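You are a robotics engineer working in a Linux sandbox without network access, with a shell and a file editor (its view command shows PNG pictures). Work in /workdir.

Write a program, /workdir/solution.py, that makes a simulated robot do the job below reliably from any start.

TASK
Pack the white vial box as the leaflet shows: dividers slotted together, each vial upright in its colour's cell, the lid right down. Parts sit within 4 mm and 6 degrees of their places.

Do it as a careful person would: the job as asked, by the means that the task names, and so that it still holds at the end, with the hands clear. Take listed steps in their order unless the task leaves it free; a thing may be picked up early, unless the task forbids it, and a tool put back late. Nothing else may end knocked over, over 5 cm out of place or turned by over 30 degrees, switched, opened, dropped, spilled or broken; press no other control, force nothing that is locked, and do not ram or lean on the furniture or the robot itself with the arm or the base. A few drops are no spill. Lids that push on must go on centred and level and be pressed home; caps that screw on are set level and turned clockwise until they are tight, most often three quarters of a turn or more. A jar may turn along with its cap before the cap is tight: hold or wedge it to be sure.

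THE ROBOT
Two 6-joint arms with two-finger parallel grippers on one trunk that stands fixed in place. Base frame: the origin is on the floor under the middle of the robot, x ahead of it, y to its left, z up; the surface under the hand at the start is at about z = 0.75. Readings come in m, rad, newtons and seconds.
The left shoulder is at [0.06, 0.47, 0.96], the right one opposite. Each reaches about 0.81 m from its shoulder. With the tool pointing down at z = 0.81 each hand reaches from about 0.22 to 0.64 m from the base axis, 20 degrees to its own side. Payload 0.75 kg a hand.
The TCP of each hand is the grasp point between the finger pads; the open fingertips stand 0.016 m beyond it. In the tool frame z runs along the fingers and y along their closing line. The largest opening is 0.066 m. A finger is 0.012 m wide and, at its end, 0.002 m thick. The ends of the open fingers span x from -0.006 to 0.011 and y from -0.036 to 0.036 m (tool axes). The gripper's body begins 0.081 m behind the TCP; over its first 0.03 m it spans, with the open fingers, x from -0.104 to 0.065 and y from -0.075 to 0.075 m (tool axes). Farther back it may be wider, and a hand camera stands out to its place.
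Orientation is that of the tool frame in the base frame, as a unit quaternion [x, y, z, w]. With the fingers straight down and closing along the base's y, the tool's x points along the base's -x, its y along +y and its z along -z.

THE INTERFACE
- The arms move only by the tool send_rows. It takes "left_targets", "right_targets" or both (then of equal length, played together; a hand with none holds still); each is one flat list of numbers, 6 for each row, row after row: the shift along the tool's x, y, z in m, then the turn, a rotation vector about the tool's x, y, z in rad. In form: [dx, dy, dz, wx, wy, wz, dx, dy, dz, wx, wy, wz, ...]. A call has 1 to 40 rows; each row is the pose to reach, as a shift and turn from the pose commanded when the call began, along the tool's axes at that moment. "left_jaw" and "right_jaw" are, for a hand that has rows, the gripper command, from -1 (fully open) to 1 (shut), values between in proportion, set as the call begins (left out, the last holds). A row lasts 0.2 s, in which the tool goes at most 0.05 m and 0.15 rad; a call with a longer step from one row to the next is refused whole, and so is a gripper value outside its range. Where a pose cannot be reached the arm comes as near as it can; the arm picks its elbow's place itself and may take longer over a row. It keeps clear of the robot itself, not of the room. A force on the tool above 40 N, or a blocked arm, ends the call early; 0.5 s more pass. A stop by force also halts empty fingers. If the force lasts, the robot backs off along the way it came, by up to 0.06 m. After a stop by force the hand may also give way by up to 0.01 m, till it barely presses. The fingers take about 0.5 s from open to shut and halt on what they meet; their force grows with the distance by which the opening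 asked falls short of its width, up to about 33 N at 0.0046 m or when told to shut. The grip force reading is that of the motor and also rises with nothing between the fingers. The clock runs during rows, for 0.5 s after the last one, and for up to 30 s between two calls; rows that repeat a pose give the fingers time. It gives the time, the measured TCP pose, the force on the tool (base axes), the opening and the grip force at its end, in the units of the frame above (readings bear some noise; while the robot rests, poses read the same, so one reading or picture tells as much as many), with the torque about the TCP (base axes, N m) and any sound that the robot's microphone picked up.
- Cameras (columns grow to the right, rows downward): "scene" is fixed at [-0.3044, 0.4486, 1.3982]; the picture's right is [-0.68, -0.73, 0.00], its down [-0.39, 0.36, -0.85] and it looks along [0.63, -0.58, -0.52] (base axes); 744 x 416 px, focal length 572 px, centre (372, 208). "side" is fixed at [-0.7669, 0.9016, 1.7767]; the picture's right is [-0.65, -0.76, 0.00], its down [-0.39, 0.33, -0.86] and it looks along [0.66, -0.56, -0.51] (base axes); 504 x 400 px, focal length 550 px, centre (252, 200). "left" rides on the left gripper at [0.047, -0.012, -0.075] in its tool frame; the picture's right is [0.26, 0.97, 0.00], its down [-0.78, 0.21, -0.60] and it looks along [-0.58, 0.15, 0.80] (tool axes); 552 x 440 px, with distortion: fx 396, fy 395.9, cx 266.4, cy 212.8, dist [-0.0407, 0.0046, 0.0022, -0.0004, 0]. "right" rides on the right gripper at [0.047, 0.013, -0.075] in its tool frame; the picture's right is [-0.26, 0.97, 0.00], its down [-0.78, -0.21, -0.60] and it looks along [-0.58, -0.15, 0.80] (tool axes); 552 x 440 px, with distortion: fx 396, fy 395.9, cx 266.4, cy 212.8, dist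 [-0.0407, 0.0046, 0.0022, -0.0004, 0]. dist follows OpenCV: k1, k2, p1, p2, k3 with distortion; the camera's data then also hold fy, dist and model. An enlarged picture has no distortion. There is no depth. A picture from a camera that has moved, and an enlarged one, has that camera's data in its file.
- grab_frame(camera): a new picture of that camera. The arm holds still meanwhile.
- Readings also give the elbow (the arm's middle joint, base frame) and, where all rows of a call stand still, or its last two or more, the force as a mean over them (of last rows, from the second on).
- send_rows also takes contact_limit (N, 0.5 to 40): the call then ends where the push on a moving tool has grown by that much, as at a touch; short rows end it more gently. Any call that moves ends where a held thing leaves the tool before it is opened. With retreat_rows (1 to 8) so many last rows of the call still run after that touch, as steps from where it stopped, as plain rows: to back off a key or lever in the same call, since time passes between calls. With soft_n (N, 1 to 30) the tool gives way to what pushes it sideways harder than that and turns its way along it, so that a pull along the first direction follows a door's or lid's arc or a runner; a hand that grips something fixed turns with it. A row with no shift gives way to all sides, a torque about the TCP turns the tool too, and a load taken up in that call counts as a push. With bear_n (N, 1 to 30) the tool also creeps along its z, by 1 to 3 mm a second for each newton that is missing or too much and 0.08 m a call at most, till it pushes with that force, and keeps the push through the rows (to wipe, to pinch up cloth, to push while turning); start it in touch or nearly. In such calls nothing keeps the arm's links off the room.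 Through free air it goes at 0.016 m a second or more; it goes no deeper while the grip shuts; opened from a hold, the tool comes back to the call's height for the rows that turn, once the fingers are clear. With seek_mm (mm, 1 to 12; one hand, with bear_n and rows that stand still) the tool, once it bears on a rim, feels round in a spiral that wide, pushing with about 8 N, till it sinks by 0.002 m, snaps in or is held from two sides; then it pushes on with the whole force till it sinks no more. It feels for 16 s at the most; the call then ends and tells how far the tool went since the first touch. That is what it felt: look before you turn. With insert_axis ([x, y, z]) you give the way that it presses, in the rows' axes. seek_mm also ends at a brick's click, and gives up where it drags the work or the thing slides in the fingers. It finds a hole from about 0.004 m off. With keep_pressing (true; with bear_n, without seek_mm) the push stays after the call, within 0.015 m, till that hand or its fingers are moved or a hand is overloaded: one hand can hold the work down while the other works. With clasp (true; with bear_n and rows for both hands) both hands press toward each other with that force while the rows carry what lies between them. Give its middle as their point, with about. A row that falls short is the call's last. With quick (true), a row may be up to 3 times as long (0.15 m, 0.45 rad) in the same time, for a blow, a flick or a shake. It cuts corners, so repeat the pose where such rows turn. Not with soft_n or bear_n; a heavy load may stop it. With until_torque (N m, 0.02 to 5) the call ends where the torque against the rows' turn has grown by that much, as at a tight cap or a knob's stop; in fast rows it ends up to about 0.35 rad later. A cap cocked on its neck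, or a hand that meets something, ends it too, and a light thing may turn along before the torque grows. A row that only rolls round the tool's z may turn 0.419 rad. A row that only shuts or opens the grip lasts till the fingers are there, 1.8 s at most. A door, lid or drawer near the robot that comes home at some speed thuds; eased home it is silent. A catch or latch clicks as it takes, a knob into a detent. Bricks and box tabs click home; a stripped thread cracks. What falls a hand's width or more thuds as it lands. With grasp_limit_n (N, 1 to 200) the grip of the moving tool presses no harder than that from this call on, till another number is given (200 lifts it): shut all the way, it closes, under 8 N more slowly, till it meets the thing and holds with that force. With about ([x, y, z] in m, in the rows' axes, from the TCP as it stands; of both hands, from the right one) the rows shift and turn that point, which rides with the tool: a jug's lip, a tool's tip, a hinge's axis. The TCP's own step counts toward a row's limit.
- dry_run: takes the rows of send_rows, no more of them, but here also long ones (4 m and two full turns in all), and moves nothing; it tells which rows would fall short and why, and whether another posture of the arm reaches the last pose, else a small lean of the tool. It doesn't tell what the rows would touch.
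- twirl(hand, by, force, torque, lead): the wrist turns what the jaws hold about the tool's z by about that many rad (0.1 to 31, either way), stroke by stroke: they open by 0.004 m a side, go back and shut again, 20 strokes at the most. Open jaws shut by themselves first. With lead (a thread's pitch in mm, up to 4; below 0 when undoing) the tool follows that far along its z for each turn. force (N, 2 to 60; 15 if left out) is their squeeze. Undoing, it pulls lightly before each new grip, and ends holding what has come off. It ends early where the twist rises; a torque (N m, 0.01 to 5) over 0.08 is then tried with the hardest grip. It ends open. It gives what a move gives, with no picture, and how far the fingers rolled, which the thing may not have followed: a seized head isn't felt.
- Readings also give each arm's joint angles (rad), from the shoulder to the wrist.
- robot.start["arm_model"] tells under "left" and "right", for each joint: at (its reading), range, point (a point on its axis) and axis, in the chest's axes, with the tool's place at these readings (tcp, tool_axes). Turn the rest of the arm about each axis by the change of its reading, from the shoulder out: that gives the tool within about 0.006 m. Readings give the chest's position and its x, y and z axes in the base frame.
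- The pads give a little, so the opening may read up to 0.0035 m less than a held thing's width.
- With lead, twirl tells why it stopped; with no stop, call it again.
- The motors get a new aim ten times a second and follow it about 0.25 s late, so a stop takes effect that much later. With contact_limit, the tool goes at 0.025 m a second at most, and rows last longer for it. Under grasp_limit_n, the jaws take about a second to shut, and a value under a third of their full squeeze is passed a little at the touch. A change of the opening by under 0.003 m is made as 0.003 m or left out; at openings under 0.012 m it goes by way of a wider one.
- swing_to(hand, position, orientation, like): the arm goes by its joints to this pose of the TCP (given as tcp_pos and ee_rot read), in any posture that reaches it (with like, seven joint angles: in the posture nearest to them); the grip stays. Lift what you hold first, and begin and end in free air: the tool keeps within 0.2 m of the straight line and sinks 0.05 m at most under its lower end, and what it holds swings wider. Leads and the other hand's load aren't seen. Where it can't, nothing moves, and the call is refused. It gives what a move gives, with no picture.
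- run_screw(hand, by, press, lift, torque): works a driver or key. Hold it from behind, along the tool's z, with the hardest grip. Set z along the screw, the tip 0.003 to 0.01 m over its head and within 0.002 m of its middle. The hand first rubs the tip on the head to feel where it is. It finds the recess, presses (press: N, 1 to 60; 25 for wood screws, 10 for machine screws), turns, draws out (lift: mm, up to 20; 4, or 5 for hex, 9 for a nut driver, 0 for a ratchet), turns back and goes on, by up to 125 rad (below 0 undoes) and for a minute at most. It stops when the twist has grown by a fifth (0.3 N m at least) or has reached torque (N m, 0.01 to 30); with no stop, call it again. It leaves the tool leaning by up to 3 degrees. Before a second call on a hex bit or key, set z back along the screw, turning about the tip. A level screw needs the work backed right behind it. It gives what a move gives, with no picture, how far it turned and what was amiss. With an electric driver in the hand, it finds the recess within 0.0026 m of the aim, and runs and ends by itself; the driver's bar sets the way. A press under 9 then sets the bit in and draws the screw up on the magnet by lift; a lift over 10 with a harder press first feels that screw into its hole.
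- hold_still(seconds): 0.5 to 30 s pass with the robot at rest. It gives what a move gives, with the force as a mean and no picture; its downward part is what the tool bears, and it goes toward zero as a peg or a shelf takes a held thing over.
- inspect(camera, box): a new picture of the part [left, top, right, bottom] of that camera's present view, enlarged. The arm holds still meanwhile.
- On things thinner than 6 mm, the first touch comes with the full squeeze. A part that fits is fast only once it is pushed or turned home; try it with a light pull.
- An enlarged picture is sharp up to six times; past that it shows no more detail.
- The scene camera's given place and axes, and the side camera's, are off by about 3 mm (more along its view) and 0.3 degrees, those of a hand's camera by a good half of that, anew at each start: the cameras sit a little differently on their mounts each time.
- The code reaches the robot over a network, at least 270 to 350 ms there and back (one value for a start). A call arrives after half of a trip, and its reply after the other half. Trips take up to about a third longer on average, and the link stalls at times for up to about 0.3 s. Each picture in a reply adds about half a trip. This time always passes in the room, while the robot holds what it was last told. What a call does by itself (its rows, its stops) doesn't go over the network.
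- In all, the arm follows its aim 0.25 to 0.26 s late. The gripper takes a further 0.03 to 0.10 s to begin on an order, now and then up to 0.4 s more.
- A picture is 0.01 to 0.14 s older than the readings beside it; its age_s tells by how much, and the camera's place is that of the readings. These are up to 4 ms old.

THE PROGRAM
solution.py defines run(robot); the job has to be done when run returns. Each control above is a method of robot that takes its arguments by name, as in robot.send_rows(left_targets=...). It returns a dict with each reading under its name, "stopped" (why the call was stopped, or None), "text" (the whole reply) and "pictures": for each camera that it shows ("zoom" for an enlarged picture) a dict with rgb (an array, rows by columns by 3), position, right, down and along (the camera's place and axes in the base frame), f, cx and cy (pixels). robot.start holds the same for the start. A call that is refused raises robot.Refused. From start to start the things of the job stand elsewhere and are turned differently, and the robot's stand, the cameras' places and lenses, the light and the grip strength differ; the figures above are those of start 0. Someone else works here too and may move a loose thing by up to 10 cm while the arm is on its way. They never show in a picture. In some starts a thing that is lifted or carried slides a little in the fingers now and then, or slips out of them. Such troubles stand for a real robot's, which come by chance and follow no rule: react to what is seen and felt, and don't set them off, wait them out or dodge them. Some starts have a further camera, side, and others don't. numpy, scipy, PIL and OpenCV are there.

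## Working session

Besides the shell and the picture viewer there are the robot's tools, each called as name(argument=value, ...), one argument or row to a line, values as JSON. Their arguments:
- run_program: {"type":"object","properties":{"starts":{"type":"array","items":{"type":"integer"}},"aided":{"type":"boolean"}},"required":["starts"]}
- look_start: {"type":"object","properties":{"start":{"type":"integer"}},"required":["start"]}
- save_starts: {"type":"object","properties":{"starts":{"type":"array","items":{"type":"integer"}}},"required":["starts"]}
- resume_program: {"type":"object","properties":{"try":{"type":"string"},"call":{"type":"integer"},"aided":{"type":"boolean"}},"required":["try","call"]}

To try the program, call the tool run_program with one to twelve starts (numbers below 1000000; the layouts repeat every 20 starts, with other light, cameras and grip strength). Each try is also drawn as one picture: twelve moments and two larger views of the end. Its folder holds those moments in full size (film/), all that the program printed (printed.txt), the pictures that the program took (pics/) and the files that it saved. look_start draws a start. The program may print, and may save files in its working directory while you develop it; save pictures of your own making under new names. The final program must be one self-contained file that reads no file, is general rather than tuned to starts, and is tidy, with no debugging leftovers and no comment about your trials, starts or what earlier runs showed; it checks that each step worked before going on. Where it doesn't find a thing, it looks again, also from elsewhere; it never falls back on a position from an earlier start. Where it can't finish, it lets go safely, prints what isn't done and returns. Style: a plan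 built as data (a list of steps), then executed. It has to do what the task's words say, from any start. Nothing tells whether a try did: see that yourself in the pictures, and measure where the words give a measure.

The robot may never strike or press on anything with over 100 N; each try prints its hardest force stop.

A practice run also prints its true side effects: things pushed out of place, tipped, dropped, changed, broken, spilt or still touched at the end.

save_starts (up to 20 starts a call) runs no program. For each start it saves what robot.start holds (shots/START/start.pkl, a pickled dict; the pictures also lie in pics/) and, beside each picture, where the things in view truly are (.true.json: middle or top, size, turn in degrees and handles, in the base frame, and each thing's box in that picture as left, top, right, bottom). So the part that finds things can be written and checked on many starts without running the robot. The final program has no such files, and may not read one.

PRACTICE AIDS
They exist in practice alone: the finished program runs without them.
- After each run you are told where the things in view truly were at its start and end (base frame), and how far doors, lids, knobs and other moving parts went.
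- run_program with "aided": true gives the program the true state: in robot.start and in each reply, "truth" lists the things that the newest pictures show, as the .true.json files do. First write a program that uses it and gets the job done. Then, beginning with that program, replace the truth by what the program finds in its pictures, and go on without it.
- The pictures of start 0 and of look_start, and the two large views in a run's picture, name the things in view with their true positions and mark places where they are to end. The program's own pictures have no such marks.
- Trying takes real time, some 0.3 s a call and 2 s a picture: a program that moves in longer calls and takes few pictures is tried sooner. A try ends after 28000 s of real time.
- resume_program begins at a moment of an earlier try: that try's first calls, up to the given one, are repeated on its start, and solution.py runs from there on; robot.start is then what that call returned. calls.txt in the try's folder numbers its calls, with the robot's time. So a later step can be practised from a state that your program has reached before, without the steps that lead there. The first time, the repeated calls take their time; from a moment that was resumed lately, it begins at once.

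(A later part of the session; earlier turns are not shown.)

```bash
cd /workdir && cat src/40_arm.py src/50_bench.py
```

```text
# ---------------------------------------------------------------- the arms

class Trouble(Exception):
    """A step did not go as it should."""


def about(axis, angle):
    cross = np.array([[0, -axis[2], axis[1]], [axis[2], 0, -axis[0]], [-axis[1], axis[0], 0]])
    return np.eye(3) + np.sin(angle) * cross + (1 - np.cos(angle)) * cross @ cross


def lowest(place, points):
    return apply(place, points)[:, 2].min()


def camera_pose(picture):
    return pose(picture["position"], square_up(np.array([picture[k] for k in ("right", "down", "along")]).T))


class Arm:
    """One arm. Poses are true ones; what is read and what is commanded stay inside this class."""

    MOTORS = [0, 1, 3, 4, 5, 6]
    SAG = np.array([0, 0.043, 0.033, 0, 0, 0])                     # rad for each m of lever
    FRICTION = np.array([0.005, 0.012, 0.0065, 0.002, 0.002, 0.004])  # rad that a joint trails its aim
    STRAIGHT, OPEN = 0.195, 0.066

    def __init__(self, robot, side):
        self.robot, self.side = robot, side
        model, chest = robot.start["arm_model"][side], np.array(robot.start["chest position"])
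        self.rest, points, axes, self.limits = (np.array(model[key], float)[self.MOTORS]
                                                for key in ("at", "point", "axis", "range"))
        self.points, self.axes = points + chest, unit(axes)
        self.tool = pose(model["tcp"] + chest, square_up(np.array(model["tool_axes"]).T))
        self.shoulder = self.points[1]
        self.offset, self.joints, self.way, self.synced = np.zeros(6), self.rest, np.zeros(6), False
        self.whim, self.dice = 0, np.random.default_rng(0)    # chance in the choice between ways of working
        self.hand = Body(None, np.eye(4))
        self.take(robot.start)
        self.aim = self.read.copy()
        self.picture = robot.start["pictures"][side]
        self.size = np.array(self.picture["rgb"].shape[1::-1])
        self.mount = self.plain_mount = self.find_mount(inv(self.read) @ camera_pose(self.picture))

    # kinematics

    def forward(self, joints):
        """The tool's pose at these joint angles, and how it moves with each of them."""
        axes, origin, lines, pivots = np.eye(3), np.zeros(3), [], []
        for axis, point, angle in zip(self.axes, self.points, joints - self.rest):
            lines.append(axes @ axis)
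            pivots.append(axes @ point + origin)
            axes = axes @ about(axis, angle)
            origin = pivots[-1] - axes @ point
        tool = pose(origin, axes) @ self.tool
        return tool, np.c_[np.cross(lines, tool[:3, 3] - pivots), lines].T

    def refine(self, goal, joints):
        for _ in range(25):
            tool, jacobian = self.forward(joints)
            miss = np.r_[goal[:3, 3] - tool[:3, 3], tool[:3, :3] @ to_step(inv(tool) @ goal)[3:]]
            if np.abs(miss).max() < 1e-6:
                return joints
            step = np.linalg.solve(jacobian.T @ jacobian + 1e-8 * np.eye(6), jacobian.T @ miss)
            joints = joints + step * min(1, 0.4 / np.abs(step).max())
        return None

    def solve(self, goal, bend=0.3):
        """Joint angles for a pose, with the elbow up and bent by that much at least, or None."""
        wrist, home = goal[:3, 3] - 0.2 * goal[:3, 2] - self.shoulder, self.points[4] - self.shoulder
        if np.linalg.norm(wrist) > 0.606:
            return None
        seed = np.array([self.rest[0], 0.3, 1.4, 0, 1.4, 0])
        seed[0] += self.axes[0, 2] * wrap(np.arctan2(wrist[1], wrist[0]) - np.arctan2(home[1], home[0]))
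        seed[5] = heading(inv(self.forward(seed)[0]) @ goal)
        joints = self.refine(goal, seed)
        if joints is None:
            return None
        joints[5] = wrap(joints[5])
        inside = (joints > self.limits[:, 0] + 0.15).all() and (joints < self.limits[:, 1] - 0.15).all()
        return joints if inside and joints[2] > self.STRAIGHT + bend and joints[4] > 0.3 else None

    def command(self, joints, way):
        """The pose to ask for so that the joints, coming that way, get to these angles."""
        sag = -self.SAG * self.forward(joints)[1][2]
        return self.forward(joints - self.offset - sag + self.FRICTION * way)[0]

    # readings

    def take(self, reply):
        side = self.side
        self.gap, self.push = reply[side + "_finger_gap"], reply[side + "_ft_force"][2]
        self.hand.shape = hand_shape(round(self.gap, 4))
        self.locate(pose(reply[side + "_tcp_pos"], Rotation.from_quat(reply[side + "_ee_rot"]).as_matrix()),
                    np.array(reply[side + "_joint angles"])[self.MOTORS])

    def locate(self, read, near):
        joints = self.refine(read, near)
        self.read, self.joints = read, near if joints is None else joints
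        self.hand.place = self.forward(self.joints + self.offset)[0]

    @property
    def place(self):
        return self.hand.place

    def find_mount(self, given):
        """The camera's place on the hand, by where the fingers show in its picture."""
        picture = self.picture
        lens = np.array([[picture["f"], 0, picture["cx"] - 0.5], [0, picture["fy"], picture["cy"] - 0.5], [0, 0, 1]])
        square = lens.copy()
        square[1, 1] = square[0, 0]
        rgb = cv2.undistort(np.asarray(picture["rgb"]), lens, np.array(picture["dist"]), None, square)
        view = View({**picture, "rgb": rgb}, Body(None, np.eye(4)), given)
        fingers = Body(self.hand.shape, np.eye(4))
        fit([view], {fingers: spread(2, 2.5, 0.15, 0.15)}, tries=100)
        return inv(fingers.place) @ given

    def vantages(self, target):
        """Postures, well above the bench, from which the camera sees a point aslant between the fingers."""
        postures, eye = [], self.mount[:3, 3]
        slants = ((-25, 20), (-25, 32), (-12, 20), (-12, 40), (0, 30), (0, 44), (12, 44))
        for yaw, (pitch, angle), distance in itertools.product(range(0, 360, 30), slants, (0.26, 0.32, 0.38)):
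            sight = eye + distance * unit((-np.tan(angle * DEG), -eye[1] / 0.09, 1))
            goal = shift(*target) @ turn(z=yaw * DEG) @ turn(y=pitch * DEG) @ DOWN @ shift(*-sight)
            if goal[2, 3] > CRUISE and 0.24 < goal[0, 3] < target[0] + 0.04:
                postures.append(self.solve(goal))
        return [joints for joints in postures if joints is not None]

    def pixels(self, points, place):
        """Where points show in the camera's whole picture, with the hand at a place."""
        local, lens = apply(inv(place @ self.mount), points), self.picture
        return lens["f"] * local[:, :2] / np.maximum(local[:, 2:], 0.02) + (lens["cx"], lens["cy"])

    def look(self, points=None, margin=12):
        """A picture from the hand's camera once the arm has come to rest, enlarged to the given points."""
        box = np.r_[0, 0, self.size]
        if points is not None and len(points):
            pixels = np.clip(self.pixels(points, self.place), 0, box[2:])
            middle = (pixels.min(0) + pixels.max(0)) / 2
            half = box[2:] / 2 * np.clip(((np.ptp(pixels, axis=0) + 2 * margin) / box[2:]).max(), 1 / 5, 1)
            middle = np.clip(middle, half, box[2:] - half)
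            box = np.r_[middle - half, middle + half]
        self.take(self.robot.hold_still(seconds=0.7))
        picture = self.robot.inspect(camera=self.side, box=[round(float(x)) for x in box])["pictures"]["zoom"]
        view = View(picture, Body(self.hand.shape, self.place), self.mount)
        view.arm, view.joints = self, self.joints
        return view

    def rebase(self, view):
        """Brings the camera's place in an earlier view up to date with the calibration."""
        view.hand.place, view.mount = self.forward(view.joints + self.offset)[0], self.mount
        return view

    # moves

    def ask(self, control, **arguments):
        try:
            return control(**arguments)
        except self.robot.Refused as refusal:
            raise Trouble(f"the {self.side} arm refuses a move: {refusal}") from None

    def send(self, aims, gap=None, **options):
        """Plays commanded poses, one for each row."""
        if gap is not None:
            options[self.side + "_jaw"] = float(np.clip(1 - 2 * gap / self.OPEN, -1, 1))
        for first in range(0, len(aims), 22):
            rows = [to_step(inv(self.aim) @ aim) for aim in aims[first:first + 22]]
            reply = self.ask(self.robot.send_rows, **{self.side + "_targets": np.ravel(rows).tolist()}, **options)
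            self.aim = aims[first:first + 22][-1]
            self.heed(reply)

    def heed(self, reply):
        """Takes the readings. After a move that ended early the commanded pose is only roughly known."""
        self.take(reply)
        if reply["stopped"] or "out of reach" in reply["text"]:
            self.aim = self.read if reply["stopped"] else self.command(self.joints + self.offset, self.way)
            self.synced = False
            raise Trouble(f"the {self.side} arm was stopped: {reply['stopped'] or 'out of reach'}")

    def swing(self, joints):
        """Goes by the joints through free air, which also makes the commanded pose known again."""
        aim = self.command(joints, 0)
        reply = self.ask(self.robot.swing_to, hand=self.side, position=aim[:3, 3].tolist(),
                         orientation=Rotation.from_matrix(aim[:3, :3]).as_quat().tolist(),
                         like=np.insert(joints - self.offset, 2, 0).tolist())
        self.aim, self.way, self.synced = aim, np.zeros(6), True
        self.heed(reply)

    def effort(self, *goals):
        """How awkward it is to work at these poses; infinite where one is out of reach."""
        postures = [self.solve(goal, 0.45) for goal in goals]
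        if any(joints is None for joints in postures):
            return np.inf
        ahead = max(apply(goal, hand_shape(self.OPEN).vertices)[:, 0].max() for goal in goals)
        bend, roll = min(joints[2] for joints in postures) - self.STRAIGHT, postures[0][5]
        return (self.whim * self.dice.random() + 0.15 * abs(roll - self.joints[5]) + 2 * max(abs(roll) - 2.4, 0)
                + 6 * max(0.8 - bend, 0) + 25 * max(ahead - 0.55, 0))

    def move(self, *goals, pace=0.035, gap=None, bulk=((0, 0, 0),)):
        """Straight lines through the goals, with each joint's aim led by what its friction takes.

        A line is bent upward where the hand's turning would dip the bulk, some points that ride with the tool."""
        start, joints, aims = self.place, self.joints + self.offset, []
        stuck = joints
        for goal in goals:
            end = self.solve(goal, 0.1)
            if end is None:
                raise Trouble(f"the {self.side} arm does not reach {goal[:3, 3].round(3)}")
            turning = max(np.abs(end - joints).max(), np.linalg.norm(to_step(inv(start) @ goal)[3:]))
            count = int(np.ceil(max(np.linalg.norm((goal - start)[:3, 3]) / pace, turning / min(0.12, 4 * pace), 1)))
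            floor = min(lowest(start, bulk), lowest(goal, bulk), OVERHEAD)
            for part in np.arange(1, count + 1) / count:
                between = joints + (end - joints) * part
                place = pose(start[:3, 3] + (goal - start)[:3, 3] * part, self.forward(between)[0][:3, :3])
                exact = self.refine(shift(z=max(floor - lowest(place, bulk), 0)) @ place, between)
                between = between if exact is None else exact
                moves = np.abs(between - stuck) > 0.001
                self.way, stuck = np.where(moves, np.sign(between - stuck), self.way), np.where(moves, between, stuck)
                aims.append(self.command(between, self.way))
            start, joints = goal, end
        self.send(self.spaced(aims), gap)

    def spaced(self, aims):
        """The same poses, with rows put in where a step is too long."""
        rows = [self.aim]
        for aim in aims:
            last, step = rows[-1], to_step(inv(rows[-1]) @ aim)
            count = int(max(np.linalg.norm(step[:3]) / 0.047, np.linalg.norm(step[3:]) / 0.14)) + 1
            rows += [last @ from_step(step * k / count) for k in range(1, count + 1)]
        return rows[1:]

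    def glide(self, goal, point, slack=None):
        """Shifts the aim by what a point of the tool lacks, and tells what it then still lacks.

        The orientation is left alone, which keeps the wrist from wandering. Slack is let out at the end."""
        way = apply(goal, point) - apply(self.place, point)
        count = int(np.linalg.norm(way) / (4 * MM)) + 1
        aims = [shift(*(way * k / count)) @ self.aim for k in range(1, count + 1)]
        self.send(aims if slack is None else aims + [aims[-1], shift(*slack) @ aims[-1]])
        return apply(goal, point) - apply(self.place, point)

    def held_up(self, goal, point):
        """Whether something under the tool, and not just the joints' friction, keeps it above a pose."""
        return (apply(self.place, point) - apply(goal, point))[2] > 3 * MM and self.push > 5.5

    def settle(self, goal, point, within=0.8 * MM, onward=(0, 0, 0), gap=None):
        """Comes down on a pose with the waist, shoulder and elbow all turning, till a point of the tool is right.

        The waist comes from the side that suits the onward way, and is eased so that it does not creep on."""
        tool, jacobian = self.forward(self.refine(goal, self.joints))
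        waist, shoulder, elbow = unit(jacobian[:3, :3].T + np.cross(jacobian[3:, :3].T, -0.2 * tool[:3, 2]))
        waist = waist * np.copysign(1, waist @ onward)
        way = (shoulder + elbow) / -(shoulder + elbow)[2] + 0.4 * waist
        far, near, close = (shift(*(-back * MM * way)) @ goal for back in (26, 14, 7))
        slack = None if waist @ onward > 0.2 else -2 * MM * waist
        for attempt in range(5):
            self.move(far, near, pace=0.012, gap=gap)
            for last, stage in ((near, close), (close, goal)):
                if self.held_up(last, point):
                    raise Trouble(f"the {self.side} hand meets something on its way down")
                miss = self.glide(stage, point, slack if stage is goal else None)
            askew = np.linalg.norm(to_step(inv(self.place) @ goal)[3:])
            if max(np.linalg.norm(miss[:2]), askew / 20) < within * (1 + 0.3 * attempt):
                return
        raise Trouble(f"the {self.side} hand does not come to rest at its place")

    def grip(self, gap, force=200):
        """Opens or shuts the fingers where the hand stands."""
        self.send([self.aim] * 2, gap, grasp_limit_n=force)


# ---------------------------------------------------------------- what stands where

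SURVEY = (("left", 0.34, 0, 18), ("right", -0.06, -20, 12), ("right", -0.2, 10, 15), ("right", -0.34, 0, 18),
          ("right", -0.45, 20, 15), ("left", 0.06, 20, 16), ("left", 0.15, -20, 12), ("left", 0.24, 0, 15))


def best_of(candidates, least, enough):
    """The best of some scored candidates; the search ends at one that is good enough."""
    best = None
    for score, candidate in candidates:
        if score > least:
            least, best = score, candidate
        if least > enough:
            break
    return best


def clearance(points, body):
    """How far points lie beside a body."""
    local = apply(inv(levelled(body.world())), points)[..., :2]
    return np.linalg.norm(np.maximum(np.abs(local) - body.shape.span[1, :2], 0), axis=-1)


class Bench:
    """The arms, the things on the bench as they were last seen, and the ways of finding them."""

    def __init__(self, robot):
        self.left, self.right = self.arms = Arm(robot, "left"), Arm(robot, "right")
        self.calibration = Calibration(self.arms)
        self.box = self.stand = self.holder = self.lid = None
        self.dividers, self.vials, self.astray = [], [], []
        self.views, self.surveys = [], 0

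    def things(self):
        return [body for body in (self.box, self.stand, self.holder, self.lid, *self.dividers, *self.vials) if body]

    def around(self, body):
        return [other for other in self.things() if np.linalg.norm(other.middle() - body.middle()) < 0.2]

    def on(self, parent):
        return [body for body in self.things() if body.parent is parent]

    def load(self, arm):
        return next(iter(self.on(arm.hand)), None)

    def carrier(self, body):
        return next((arm for arm in self.arms if body.parent is arm.hand), None)

    # getting about

    def other(self, arm):
        return self.right if arm is self.left else self.left

    def bulk(self, arm):
        """The corners of the open hand and of its load, in the tool's frame."""
        loads = [apply(load.place, load.shape.vertices) for load in self.on(arm.hand)]
        return np.concatenate([hand_shape(arm.OPEN).vertices, *loads])

    def rise(self, arm, height=OVERHEAD):
        """Straight up until the hand and its load pass over everything."""
        lacking = height - lowest(arm.place, self.bulk(arm))
        if lacking > 6 * MM:
            arm.move(shift(z=lacking) @ arm.place, pace=0.02)

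    def travel(self, arm, goal, gap=None):
        self.withdraw(self.other(arm))
        self.cross(arm, goal, gap)

    def cross(self, arm, goal, gap=None):
        self.rise(arm)
        if not arm.synced:
            arm.swing(arm.joints + arm.offset)
        arm.move(goal, gap=gap, bulk=self.bulk(arm))

    def withdraw(self, arm):
        """Takes a hand out of the middle, to its own side."""
        side = np.sign(arm.shoulder[1])
        if arm.place[1, 3] * side < 0.3:
            goals = [shift(0.3, 0.34 * side, CRUISE) @ turn(z=yaw * DEG) @ DOWN for yaw in range(0, 360, 15)]
            self.cross(arm, min(goals, key=arm.effort), None if self.load(arm) else arm.OPEN)

    def view_from(self, arm, joints, points=None, margin=30):
        """A picture from a posture, or None where the hand is full or cannot get there."""
        if joints is None or self.load(arm):
            return None
        if arm.forward(joints)[0][1, 3] * np.sign(arm.shoulder[1]) < 0.3:
            self.withdraw(self.other(arm))
        self.rise(arm, OVERHEAD + 0.04)
        try:
            arm.swing(joints)
        except Trouble:
            return None
        if arm.gap < arm.OPEN - 3 * MM:
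            arm.grip(arm.OPEN)
        return arm.look(points, margin)

    def survey(self):
        """Pictures of the whole bench; each further survey takes them from other places."""
        views, near, aside = [], self.surveys % 3, self.surveys % 2
        self.surveys += 1
        for side, y, yaw, pitch in SURVEY:
            arm = getattr(self, side)
            goal = (shift(0.25 + 0.045 * near, y + 0.05 * np.sign(y) * aside, 1.12 - 0.025 * near)
                    @ turn(z=yaw * (1 - 2 * aside) * DEG) @ turn(y=(pitch - 4 * near) * DEG) @ DOWN)
            views.append(self.view_from(arm, arm.solve(goal)))
        return [view for view in views if view]

    def circle(self, arm, body, count, taken, zoom=True):
        """Pictures of a body from postures that differ as much as they can."""
        postures = arm.vantages(body.middle())
        for _ in range(min(count, len(postures))):
            taken.append(max(postures, key=lambda joints: min(
                np.linalg.norm((joints - other) * (1, 1, 1, 1, 1, 0.4)) for other in taken or [arm.joints])))
            view = self.view_from(arm, taken[-1], body.corners() if zoom else None, 40)
            if view:
                yield view

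    def views_about(self, body):
        arm = min(self.arms, key=lambda arm: (bool(self.load(arm)), np.linalg.norm(arm.shoulder - body.middle())))
        return list(self.circle(arm, body, 3, [], zoom=False))

    def search(self, find, last=None):
        """Tries the pictures at hand, then new ones of the last known place, then a new survey."""
        if self.views and find(self, [view.arm.rebase(view) for view in self.views]):
            return
        if last is not None and find(self, self.views_about(last)):
            return
        self.views = self.survey()
        if not find(self, self.views):
            raise Trouble(f"{last or 'it'} does not show in the pictures")

    def miss(self, body, how="is not where it was"):
        self.astray.append(body)
        raise Trouble(f"{body} {how}")

    def find_astray(self):
        """Looks for the things that have been moved or have got out of the fingers."""
        finders = {BOX: Bench.find_box, LID: Bench.find_lid, VIAL: Bench.find_vials, LYING: Bench.find_vials}
        while self.astray:
            body, self.views = self.astray[0], []
            if body.shape in (VIAL, LYING):
                self.vials = [vial for vial in self.vials if vial.parent and vial is not body]
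                self.views = self.views_about(body) + self.survey()
                self.follow(self.stand, self.views)
            self.search(finders.get(body.shape, Bench.find_holder), body)
            self.astray.remove(body)

    # finding

    def calibrate(self, arm, landmarks):
        """Whether the landmarks, each with a number of views, were seen well enough to calibrate the arm."""
        taken, before = [], dict(self.calibration.sightings)
        for landmark, count in landmarks:
            for view in self.circle(arm, landmark, count, taken):
                self.calibration.add(view, landmark)
        self.calibration.polish()
        if self.calibration.count(arm, landmarks[0][0]) >= landmarks[0][1] - 1:
            return True
        self.calibration.sightings = before
        self.calibration.solve()
        return False

    def calibrate_right(self, views):
        """Finds the box, and calibrates the right arm on it."""
        views = sorted(views, key=lambda view: view.arm is not self.right)
        box = best_of(((evidence(body) + 0.3 * min(1, sum(label_showing([view], body, side) for side in (1, -1))), body)
                       for view in views for body in matches(BOX, view, spread(4, 10, 3, 3), 2)), 0.52, 0.72)
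        if box is None or not self.calibrate(self.right, [(box, 4)]):
            return False
        views = [view.arm.rebase(view) for view in (*self.calibration.sightings, *views) if view.arm is self.right]
        if label_showing(views, box, 1) > label_showing(views, box, -1):
            self.calibration.turn_round(box)
        self.box = box
        return True

    def calibrate_left(self, views):
        """Finds the stand, and calibrates the left arm on it and on the box."""
        stand = best_of(((evidence(body) + 0.08 * count, body) for view in views if view.arm is self.left
                         for body, count in stands(view)), 0.75, np.inf)
        if stand is None or not self.calibrate(self.left, [(stand, 3), (self.box, 1)]):
            return False
        self.stand = stand
        return True

    def follow(self, body, views):
        """Finds the box or the stand again, turned by less than a quarter turn."""
        def candidates():
            outlines = (guess for view in views for guess in rectangles(view, body.shape, 2))
            for guess in itertools.chain([levelled(body.world())], outlines):
                moved = Body(body.shape, guess @ turn(z=np.pi * (np.cos(heading(guess) - heading(body.world())) < 0)))
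                inside = [Body(part.shape, part.place, moved) for part in self.on(body)]
                fit(views, {moved: spread(3, 0.5, 0.2, 2)}, inside, tries=24)
                yield evidence(moved, *inside), moved
        found = best_of(candidates(), 0.48, 0.6)
        if found:
            body.place = found.place
        return found

    def find_box(self, views):
        return self.follow(self.box, views)

    def find_holder(self, views):
        def candidates():
            for view in sorted(views, key=lambda view: abs(view.world()[1, 3] + 0.3)):
                for guess, flip in itertools.product(rectangles(view, HOLDER, 2), (0, np.pi)):
                    holder = Body(HOLDER, guess @ turn(z=flip))
                    cards = [Body(LONG if half > 20 else SHORT, shift(x * MM, y * MM, HOLDER.TOP * MM), holder)
                             for x, y, half in HOLDER.SEATS]
                    fit(views, {holder: spread(3, 0.5, 0.2, 2)}, cards, tries=16)
                    yield evidence(holder, *sorted(cards, key=evidence)[taken:]), (holder, cards)
        taken = sum(card.parent is not self.holder for card in self.dividers)
        found = best_of(candidates(), 0.47, 0.55)
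        if found and self.holder:
            self.holder.place, seats = found[0].place, sorted(found[1], key=evidence, reverse=True)
            for card in self.on(self.holder) + [card for card in self.dividers if self.carrier(card)]:
                seat = seats.pop([seat.shape for seat in seats].index(card.shape))
                card.home = self.holder, seat.place
                card.place = card.place if self.carrier(card) else seat.place
        elif found:
            self.holder, self.dividers = found
        return found

    def find_lid(self, views):
        def guesses():
            for height in (BOX.SHOULDER, BOX.SHOULDER + 10, BOX.TOP) if self.lid else ():
                yield self.box.place @ shift(z=height * MM)
            for view in sorted(views, key=lambda view: abs(view.world()[1, 3] + 0.3)):
                yield from (guess @ shift(z=4 * MM) for guess in rectangles(view, LID, 3)
                            if clearance(guess[:3, 3], self.box) > 20 * MM)

        def candidates():
            for lid in (Body(LID, guess) for guess in guesses()):
                fit(views, {lid: spread(3, 3, 4, 2)}, tries=24)
                yield evidence(lid) + 0.3 * print_showing(views, lid), lid
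        found = best_of(candidates(), 0.55, 0.8)
        self.lid = found or self.lid
        return found

    def find_vials(self, views):
        """Adds the vials that are not known yet, and tells whether there are two of each colour now."""
        def level(point):
            return TABLE + sum(top * MM for body, top in tops if clearance(point, body) == 0)

        def lying(colour):
            for view, height in itertools.product(views, (TABLE, *(TABLE + top * MM for _, top in tops))):
                for vial in (Body(LYING, place, colour=name) for name, place in lying_vials(view, height)
                             if name == colour and level(place[:3, 3]) == height):
                    others = self.around(vial)
                    if not any(hidden(vial.middle()[None], view.world()[:3, 3], body, 3 * MM)[0] for body in others):
                        fit([view], {vial: LYING_DOUBT}, hiding=others, tries=24)
                        yield evidence(vial), vial

        def wanting(unsure=()):
            colours = [vial.colour for vial in self.vials if vial not in unsure]
            return [colour for colour in HUES if colours.count(colour) < 2]

        tops = ((self.box, BOX.TOP - 1.5), (self.stand, STAND.TOP))
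        sightings, seen_once = [cap for view in views for cap in caps(view)], []
        for colour, point in sightings:
            if all(np.linalg.norm(vial.middle()[:2] - point[:2]) > 16 * MM for vial in self.vials):
                floor = TABLE + STAND.FLOOR * MM * (level(point) > TABLE)
                self.vials.append(Body(VIAL, shift(*point[:2], floor), colour=colour))
                if sum(np.linalg.norm(other - point) < 16 * MM for _, other in sightings) == 1:
                    seen_once.append(self.vials[-1])
        for colour in [*HUES] * 2:
            if colour in wanting(seen_once):
                self.vials += filter(None, [best_of(lying(colour), 0.3, 0.5)])
        self.vials = [vial for vial in self.vials if vial not in seen_once or vial.colour in wanting(seen_once)]
        return not wanting()
```

```bash
cd /workdir && cat runs/043_start9194/printed.txt && sed -n 60,200p runs/043_start9194/calls.txt | cut -c1-170
```

```text
long divider: the box is not where it was
long divider: the divider came down on something
The box is packed.
60 138.7 s send_rows
61 140.6 s send_rows
62 142.3 s send_rows
63 144.5 s send_rows
64 146.1 s hold_still
65 146.4 s inspect
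66 148.2 s hold_still
67 148.6 s inspect
68 150.4 s hold_still
69 150.8 s inspect
70 152.4 s send_rows
71 154.8 s send_rows
72 157.6 s swing_to
73 159.1 s hold_still
74 159.5 s inspect
75 161.9 s swing_to
76 163.4 s hold_still
77 163.8 s inspect
78 165.7 s swing_to
79 167.2 s hold_still
80 167.6 s inspect
81 173.0 s send_rows
82 175.0 s send_rows
83 176.6 s hold_still
84 176.9 s inspect
85 179.4 s send_rows
86 180.9 s send_rows
87 182.7 s send_rows
88 184.6 s send_rows
89 186.1 s send_rows
90 187.7 s send_rows
91 189.0 s send_rows
92 190.2 s send_rows
93 192.3 s send_rows
94 193.8 s send_rows
95 195.4 s send_rows
96 197.3 s send_rows
97 198.7 s send_rows
98 200.4 s send_rows
99 201.8 s send_rows
100 203.1 s send_rows
101 205.2 s send_rows
102 206.4 s send_rows
103 208.1 s send_rows
104 209.3 s send_rows
105 210.6 s send_rows
106 212.7 s send_rows
107 213.9 s send_rows
108 215.6 s send_rows
109 216.8 s send_rows
110 218.1 s send_rows
111 220.2 s send_rows
112 221.7 s send_rows
113 223.3 s send_rows
114 224.6 s send_rows
115 225.8 s send_rows
116 227.7 s send_rows
117 228.8 s send_rows
118 230.3 s hold_still
119 230.7 s inspect
120 233.1 s send_rows
121 234.4 s send_rows
122 236.0 s send_rows
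123 237.9 s send_rows
124 239.2 s send_rows
125 240.8 s send_rows
126 242.3 s send_rows
127 243.5 s send_rows
128 244.8 s send_rows
129 247.0 s send_rows
130 248.3 s send_rows
131 249.9 s send_rows
132 251.8 s send_rows
133 253.0 s send_rows
134 254.8 s send_rows
135 256.2 s send_rows
136 257.5 s send_rows
137 258.8 s send_rows
138 261.0 s send_rows
139 262.2 s send_rows
140 264.0 s send_rows
141 265.9 s send_rows
142 267.1 s send_rows
143 268.8 s send_rows
144 270.1 s send_rows
145 271.3 s send_rows
146 272.6 s send_rows
147 274.6 s send_rows
148 275.9 s send_rows
149 277.6 s send_rows
150 279.4 s send_rows
151 280.7 s send_rows
152 282.5 s send_rows
153 283.9 s send_rows
154 285.1 s send_rows
155 286.4 s send_rows
156 288.7 s send_rows
157 289.9 s send_rows
158 291.6 s send_rows
159 293.4 s send_rows
160 294.7 s send_rows
161 296.3 s send_rows
162 297.6 s send_rows
163 298.9 s send_rows
164 300.1 s send_rows
165 301.4 s send_rows
166 303.1 s send_rows
167 304.3 s send_rows
168 307.4 s send_rows
169 308.9 s hold_still
170 309.3 s inspect
171 311.2 s send_rows
172 312.7 s send_rows
173 314.3 s send_rows
174 315.8 s send_rows
175 317.0 s send_rows
176 318.9 s send_rows
177 323.0 s send_rows
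178 324.5 s send_rows
179 326.0 s send_rows
180 327.8 s send_rows
181 329.1 s send_rows
182 330.6 s hold_still
183 331.0 s inspect
184 333.6 s send_rows
185 335.2 s hold_still
186 335.5 s inspect
187 337.8 s send_rows
188 339.0 s send_rows
189 340.9 s send_rows
190 342.1 s send_rows
191 343.4 s send_rows
192 344.6 s send_rows
193 346.5 s send_rows
194 348.1 s send_rows
195 350.4 s send_rows
196 352.0 s hold_still
197 352.3 s inspect
198 354.4 s send_rows
199 355.9 s send_rows
200 357.1 s send_rows
```

```bash
cd /workdir && cat x8.py && cat dbg.py && grep -n "HOLDER" -A12 src/20_shapes.py | head -80
```

```text
# ---- development only: forces the rare branches, short runs
def run(robot):
    global GRAZING
    P, plan = Packer(_Spy(robot)), make_plan()
    rng = np.random.default_rng(int(np.asarray(robot.start['pictures']['left']['rgb']).sum()))
    for step in plan[:5]:
        if not carry_out(P, *step): return
    lying = [v for v in P.vials if v.shape is LYING]
    if lying:
        x, tilt = [(-30, 0), (35, 0), (14, 12), (-30, -12), (35, 24), (-14, -24)][int(rng.integers(6))]
        print('FORCE', x, tilt)
        all_tools = GRIPS[LYING].tools
        tools = [shift(x * MM) @ way @ pinch(0, 5, tilt) for way in HALF_TURNS]
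        if P.easiest(P.right, lying[0], tools=tools)[0] == np.inf:
            tools = [shift(-30 * MM) @ way @ pinch(0, 5, tilt) for way in HALF_TURNS] + [shift(35 * MM) @ way @ pinch(0, 5, tilt) for way in HALF_TURNS]; print('other end')
        GRIPS[LYING].tools = tools
        def first(P):
            if not P.load(P.right): P.pick(P.right, next(v for v in P.vials if v.shape is LYING))
            GRIPS[LYING].tools = all_tools
            P.fetch_vial('green'); P.put_aside(P.right)
        carry_out(P, 'lying', first, ())
    else:
        stretch = np.linalg.norm((apply(P.box.world(), CELLS) - P.right.shoulder)[:, :2], axis=1).max()
        wfb, easiest = Packer.way_for_box, Packer.easiest
        if stretch > .585 and P.easiest(P.left, P.box)[0] < np.inf:
            print('FORCE left'); once = [1]
            def e(self, arm, body, *a, **k):
                if body is self.box and arm is self.right and once: once.pop(); return np.inf, None, None
                return easiest(self, arm, body, *a, **k)
            Packer.easiest = e
        if stretch < .585 or rng.random() < .5:
            print('FORCE lift')
            Packer.way_for_box = lambda self: (wfb(self)[0], OVERHEAD - TABLE)
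        for step in plan[5:7]:
            if not carry_out(P, *step): return
    carry_out(P, *plan[-1]); print('END')
# ---- development only: logs and overlays
import pickle, time, traceback
np.set_printoptions(precision=1, suppress=True, linewidth=200)
_LOG = open('log.txt', 'w'); _S = np.diag(spread(1, 1, 1, 1)); _N = [0]; _T = {'t': 0, 'calls': 0, 'packer': None, 'quiet': 0, 'pics': 0}
def log(*a): print(f"[{_T['calls']:3d} {_T['t']:5.0f}]", *a, file=_LOG, flush=True)
_NAMES = {BOX: 'box', HOLDER: 'holder', STAND: 'stand', LID: 'lid', VIAL: 'vial', LONG: 'long', SHORT: 'short', LYING: 'lying'}
def _draw(view, probes):
    if not hasattr(view, '_im'):
        _N[0] += 1; view._n = _N[0]
        view._im = np.clip(view.rgb[..., ::-1] * 170. / np.percentile(view.rgb, 90), 0, 255).astype(np.uint8).copy()
        self = _T['packer']
        state = [(_NAMES[b.shape], b.world(), b.colour, 'hand' if self.carrier(b) else _NAMES.get(b.parent and b.parent.shape), None) for b in self.things()]
        view._state = dict(state=state, hand=view.hand.place, mount=view.mount, gap=view.arm.gap, f=view.f, centre=view.centre, call=_T['calls'])
        pickle.dump(view._state, open(f'o{view._n:02d}.pkl', 'wb'))
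    for p in probes:
        if p.view is view:
            for u, h in zip(p.pixels * 16, p.hits):
                cv2.circle(view._im, (int(u[0]), int(u[1])), 22, (0, 255, 0) if h > .4 else (0, 0, 255), -1, cv2.LINE_AA, 4)
    cv2.imwrite(f'o{view._n:02d}.jpg', view._im)
_fit = fit
def fit(views, doubts, *a, **k):
    before = {b: b.place.copy() for b in doubts}
    if _T['quiet'] or not _T['packer']: return _fit(views, doubts, *a, **k)
    _draw(views[0], [])
    probes = _fit(views, doubts, *a, **k); _draw(views[0], probes)
    for b in doubts:
        held = _T['packer'].carrier(b)
        log(f'  o{views[0]._n:02d}', views[0].arm.side[0], _NAMES[b.shape], 'HELD' * bool(held), to_step(inv(before[b]) @ b.place) / _S, f'ev {evidence(b):.2f} weak {weakest(b):.2f} n', b.samples.round().astype(int))
    return probes
_search = Bench.search
def _s(self, find, last=None):
    _T['quiet'] += 1; log('SEARCH', find.__name__)
    try: _search(self, find, last)
    finally: _T['quiet'] -= 1
    if last or find.__name__ == 'find_vials':
        for b in self.things(): log('    ', _NAMES[b.shape], b.colour, (b.world()[:3, 3] * 1000), round(heading(b.world()) / DEG), round(evidence(b), 2))
Bench.search = _s
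_glide = Arm.glide
def glide(self, goal, point=(0, 0, 0), *a, **k):
    m = _glide(self, goal, point, *a, **k)
    log('  glide z', round(apply(self.place, point)[2] * 1000 - 750, 1), 'miss', m / MM, 'rot', to_step(inv(self.place) @ goal)[3:] / DEG, 'F', np.array(_T['last'][self.side + '_ft_force'])); return m
Arm.glide = glide
_grip = Arm.grip
def grip(self, gap, *a, **k):
    _grip(self, gap, *a, **k); log('  grip', self.side[0], round(gap * 1000, 1), '->', round(self.gap * 1000, 2), _T['last'][self.side + '_grasp_force'])
Arm.grip = grip
_move = Arm.move
def move(self, *goals, **k):
    _move(self, *goals, **k); log('  move', self.side[0], (goals[-1][:3, 3] * 1000).round(), 'lean', round(lean(goals[-1] @ DOWN) / DEG), 'miss', (goals[-1] - self.place)[:3, 3] / MM, to_step(inv(self.place) @ goals[-1])[3:] / DEG, 'gap', round(self.gap * 1000, 2))
Arm.move = move
_cs = Packer.check_seat
def check_seat(self, body, seat):
    log('SEAT', _NAMES[body.shape], (body.place - seat)[:3, 3] / MM, 'lean', round(lean(body.place) / DEG, 1), f'ev {evidence(body):.2f}'); _cs(self, body, seat)
Packer.check_seat = check_seat
class _Spy:
    def __init__(s, r): s.r = r; s.start = r.start; s.Refused = r.Refused
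    def __getattr__(s, n):
        def call(**k):
            r = getattr(s.r, n)(**k); _T['calls'] += 1; _T['t'] = r.get('time_s', _T['t'])
            if 'left_ft_force' in r: _T['last'] = r
            if r.get('stopped'): log('STOPPED', r['stopped'])
            for line in r['text'].splitlines():
                if any(w in line.lower() for w in ('sound', 'click', 'thud', 'heard')): log('SOUND', line[:200])
            return r
        return call
_run = run; _print = print
def print(*a, **k):
    if 'file' not in k: log('PRINT', *a)
    _print(*a, **k)
_co = carry_out
_FIELDS = ('offset', 'mount', 'plain_mount', 'aim', 'way', 'synced', 'joints', 'read', 'gap')
def _dump(P, name):
    T = P.things(); nodes = [P.left.hand, P.right.hand] + T
    pickle.dump(dict(call=_T['calls'], arms=[{k: getattr(a, k) for k in _FIELDS} for a in P.arms],
                     bodies=[(_NAMES[b.shape], b.place, b.parent and nodes.index(b.parent), b.colour, b.home[0] and nodes.index(b.home[0]), b.home[1]) for b in T]),
                open(f"state_{name.replace(' ', '_')}.pkl", 'wb'))
def _load(robot, folder, name):
    d = pickle.load(open(f"/workdir/runs/{folder}/state_{name.replace(' ', '_')}.pkl", 'rb'))
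    robot.start = pickle.load(open(f'/workdir/runs/{folder}/state0.pkl', 'rb')); P = Packer(robot); shapes = {v: k for k, v in _NAMES.items()}
    for a, f in zip(P.arms, d['arms']):
        a.__dict__.update(f); a.hand.shape = hand_shape(round(a.gap, 4)); a.locate(a.read, a.joints)
    T = [Body(shapes[b[0]], b[1], colour=b[3]) for b in d['bodies']]; nodes = [P.left.hand, P.right.hand] + T
    for t, b in zip(T, d['bodies']): t.parent = None if b[2] is None else nodes[b[2]]; t.home = (None if b[4] is None else nodes[b[4]], b[5])
    P.box, P.stand, P.holder, P.lid = T[:4]; P.dividers, P.vials = T[4:8], T[8:]; _T['packer'] = P; _T['calls'] = d['call']
    pickle.dump(robot.start, open('state0.pkl', 'wb'))
    return P
def carry_out(packer, name, *a):
    if not _T['calls']: pickle.dump({k: v for k, v in packer.left.robot.start.items()}, open('state0.pkl', 'wb'))
    if packer.vials: _dump(packer, name)
    _T['packer'] = packer; log('====', name); return _co(packer, name, *a)
_sw = Packer.swing
def swing(self, view, card):
    _T['quiet'] += 1
    try: r = _sw(self, view, card)
    finally: _T['quiet'] -= 1
    log(f'INSIDE o{view._n} x {card.place[0, 3] / MM:.1f} swing {r / DEG:.1f}'); return r
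Packer.swing = swing
def run(robot):
    try: _run(_Spy(robot))
    except Exception: log('CRASH', traceback.format_exc()); raise
    log('cpu', time.process_time())
234:BOX, HOLDER, STAND, LID, CREST = Box(), Holder(), Stand(), Lid(), Crest()
235-LONG, SHORT = Divider(52.5, (27, 0, -27)), Divider(25.5, ())
236-VIAL, LYING = Vial(np.eye(4)), Vial(shift(-Vial.HEIGHT / 2 * MM, 0, Vial.RADIUS * MM) @ turn(y=np.pi / 2))
237-hand_shape = functools.cache(Hand)
```

```bash
cd /workdir && grep -n "class Holder" -A22 src/20_shapes.py && grep -n "class Divider" -A32 src/20_shapes.py && grep -n "class Body" -A50 src/*.py | cut -d- -f3- | head -80 && cat src/10_geometry.py && cat build.py ed.py
```

```text
122:class Holder(Shape):
123-    """The plate with a pair of rails for each divider: x, y and half the rails' length."""
124-
125-    NAME = "divider holder"
126-    SEATS = ((-20, -10, 30), (-66, -75, 15.9), (0, -75, 15.9), (66, -75, 15.9))
127-    HALF, TOP = (100, 110), 5
128-    FRAMES = ((*HALF, TOP),)
129-
130-    def __init__(self):
131-        super().__init__()
132-        self.block(*((-half, half) for half in self.HALF), (0, self.TOP - 0.6))
133-        self.frame(*self.HALF, self.TOP - 0.5, outward=1)
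134-        for (x, y, half), side in itertools.product(self.SEATS, (1, -1)):
135-            near, far, top = y + side * 1.5, y + side * 6.4, self.TOP + 13.3
136-            self.block((x - half, x + half), (near, far), (self.TOP, top))
137-            for across, z in ((near, top), (far, top), (far, self.TOP)):
138-                self.line((x - half, across, z), (x + half, across, z))
139-
140-
141-class Stand(Shape):
142-    """The block with holes that the vials stand in."""
143-
144-    NAME = "vial stand"
81:class Divider(Shape):
82-    """A card that stands on its origin, along x. The long one has slots up, a short one its slot down."""
83-
84-    NAME = "divider"
85-    HEIGHT, HALF_THICK, SLOT = 50, 1.05, 1.4
86-
87-    def __init__(self, half, slots_up):
88-        super().__init__()
89-        self.half = half * MM
90-        top, thick, slot = self.HEIGHT, self.HALF_THICK, self.SLOT
91-        rim = [(half, 0), (half, top - 1.5), (half - 1.5, top)]
92-        for x in slots_up:
93-            rim += [(x + slot + 2.4, top), (x + slot, top - 3), (x + slot, 24.6),
94-                    (x - slot, 24.6), (x - slot, top - 3), (x - slot - 2.4, top)]
95-        rim += [(1.5 - half, top), (-half, top - 1.5), (-half, 0)]
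96-        if not slots_up:
97-            rim += [(-slot, 0), (-slot, 25.3), (slot, 25.3), (slot, 0)]
98-        for ((xa, za), (xb, zb)), side in itertools.product(zip(rim, rim[1:] + rim[:1]), (1, -1)):
99-            upper = min(za, zb) >= top - 3
100-            self.line((xa, side * thick, za), (xb, side * thick, zb), (0, -side * upper, upper * 0.2))
101-        for (x, z), end, y in itertools.product((rim[0], *rim[:3]), (1, -1), (-0.6, 0, 0.6)):
102-            self.line((end * x, y - 0.4, z), (end * x, y + 0.4, z), facing=(end, 0, 0.2 * bool(z)))
103-        cuts, faces = [half + slot, *(slots_up or [0]), -half - slot], (-thick, thick)
104-        if slots_up:
105-            self.block((-half, half), faces, (0, 24.6))
106-        else:
107-            self.block((1.5 - half, half - 1.5), faces, (25.3, top))
108-        for right, left in zip(cuts, cuts[1:]):
109-            self.block((left + slot, right - slot), faces, (0, top - 3))
110-            self.block((left + slot + 2.4, right - slot - 2.4), faces, (0, top))
111-
112-
113-class Crest(Shape):
src/30_vision.py:5:class Body:
    """A shape at a pose. With a parent, the pose is given in the parent's frame."""

    def __init__(self, shape, place, parent=None, colour=None):
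        self.shape, self.place, self.parent, self.colour = shape, place.copy(), parent, colour
        self.home = parent, self.place
        self.hits, self.samples, self.variance = np.zeros(3), np.zeros(3), np.eye(6)

    def world(self):
        return self.place if self.parent is None else self.parent.world() @ self.place

    def attach(self, parent):
        """From now on it moves with the parent, or with None stands by itself."""
        self.place, self.parent = self.world() if parent is None else inv(parent.world()) @ self.world(), parent

    def corners(self):
        return apply(self.world(), self.shape.corners)

    def middle(self):
        return self.corners().mean(0)

    def outline(self, eye=UP):
        return apply(self.world(), self.shape.outline(apply(inv(self.world()), eye))[0])

    def __str__(self):
        return " ".join(filter(None, ("the", self.colour, self.shape.NAME)))


class View:
    """A picture without distortion, taken by a camera that is mounted on a hand."""

    def __init__(self, picture, hand, mount):
        self.rgb = np.asarray(picture["rgb"])
        self.f, self.centre = picture["f"], np.array([picture["cx"], picture["cy"]]) - 0.5
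        self.size = np.array(self.rgb.shape[1::-1])
        self.hand, self.mount = hand, mount
        level = np.median(self.rgb) * 0.15 + 8
        self.tone = np.log(cv2.GaussianBlur(self.rgb.astype(np.float32), (0, 0), 0.6) + np.float32(level))

    def world(self):
        return self.hand.world() @ self.mount

    def pixels(self, points):
        local = apply(inv(self.world()), points)
        return self.f * local[..., :2] / np.maximum(local[..., 2:], 1e-3) + self.centre

    def inside(self, pixels, margin=0):
        return ((pixels >= margin) & (pixels <= self.size - 1 - margin)).all(-1)

    def on_plane(self, pixels, height):
        camera = self.world()
"""Packs the vial box: the long divider, three short ones, two vials of each colour, and the lid.

Things are found by fitting models of their edges to the pictures. The hand cameras are calibrated on the way, and
whatever a hand holds is measured in that hand's camera before it is set in its place. The plan is a list of steps
(see make_plan); each step checks its own result and is tried again, after things are put in order, if it fails.
"""
import dataclasses
import functools
import itertools

import cv2
import numpy as np
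from scipy.linalg import block_diag
from scipy.ndimage import gaussian_filter1d
from scipy.optimize import least_squares
from scipy.spatial import ConvexHull
from scipy.spatial.transform import Rotation

MM = 0.001
DEG = np.pi / 180
UP = np.array([0.0, 0.0, 1.0])
TABLE = 0.75
OVERHEAD = TABLE + 0.1     # what is this high passes over all the things of the job
CRUISE = TABLE + 0.2       # height of a hand that looks about or waits
TRUNK = 0.2, 0.865         # the hands keep ahead of this x or above this z, off the robot's platform


# ---------------------------------------------------------------- poses (4 x 4 matrices)

def pose(position=(0, 0, 0), axes=np.eye(3)):
    matrix = np.eye(4)
    matrix[:3, :3], matrix[:3, 3] = axes, position
    return matrix


def shift(x=0.0, y=0.0, z=0.0):
    return pose((x, y, z))


def turn(x=0.0, y=0.0, z=0.0):
    return pose(axes=Rotation.from_rotvec((x, y, z)).as_matrix())


def inv(matrix):
    return pose(-matrix[:3, :3].T @ matrix[:3, 3], matrix[:3, :3].T)


def from_step(step):
    return shift(*step[:3]) @ turn(*step[3:])


def to_step(matrix):
    return np.r_[matrix[:3, 3], Rotation.from_matrix(matrix[:3, :3]).as_rotvec()]


def apply(matrix, points):
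    return np.asarray(points) @ matrix[:3, :3].T + matrix[:3, 3]


def unit(vectors):
    vectors = np.asarray(vectors, float)
    return vectors / np.maximum(np.linalg.norm(vectors, axis=-1, keepdims=True), 1e-12)


def square_up(axes):
    left, _, right = np.linalg.svd(axes)
    return left @ right


def heading(matrix):
    return np.arctan2(matrix[1, 0], matrix[0, 0])


def lean(matrix):
    return np.arccos(np.clip(matrix[2, 2], -1, 1))


def levelled(matrix, height=TABLE):
    return shift(*matrix[:2, 3], height) @ turn(z=heading(matrix))


def wrap(angle, period=2 * np.pi):
    return (angle + period / 2) % period - period / 2


def spread(xy=0.0, z=0.0, tilt=0.0, yaw=0.0):
    """Doubt about a pose along and about its own axes, given in mm and degrees."""
    return np.diag(np.r_[np.broadcast_to(xy, 2) * MM, z * MM, np.broadcast_to(tilt, 2) * DEG, yaw * DEG])


def pivoted(doubt, point):
    """The same doubt with its turns about a point, not about the origin."""
    return np.vstack([doubt[:3] + np.cross(point, doubt[3:].T).T, doubt[3:]])


DOWN = pose(axes=np.diag([-1.0, 1.0, -1.0]))
import glob,sys
s=''.join(open(f).read() for f in sorted(glob.glob('/workdir/src/*.py')))
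for extra in sys.argv[1:]: s+='\n\n'+open(extra).read()
open('/workdir/solution.py','w').write(s)
def sub(f,a,b):
    s=open('/workdir/src/'+f).read(); assert s.count(a)==1,(f,a,s.count(a)); open('/workdir/src/'+f,'w').write(s.replace(a,b))
```

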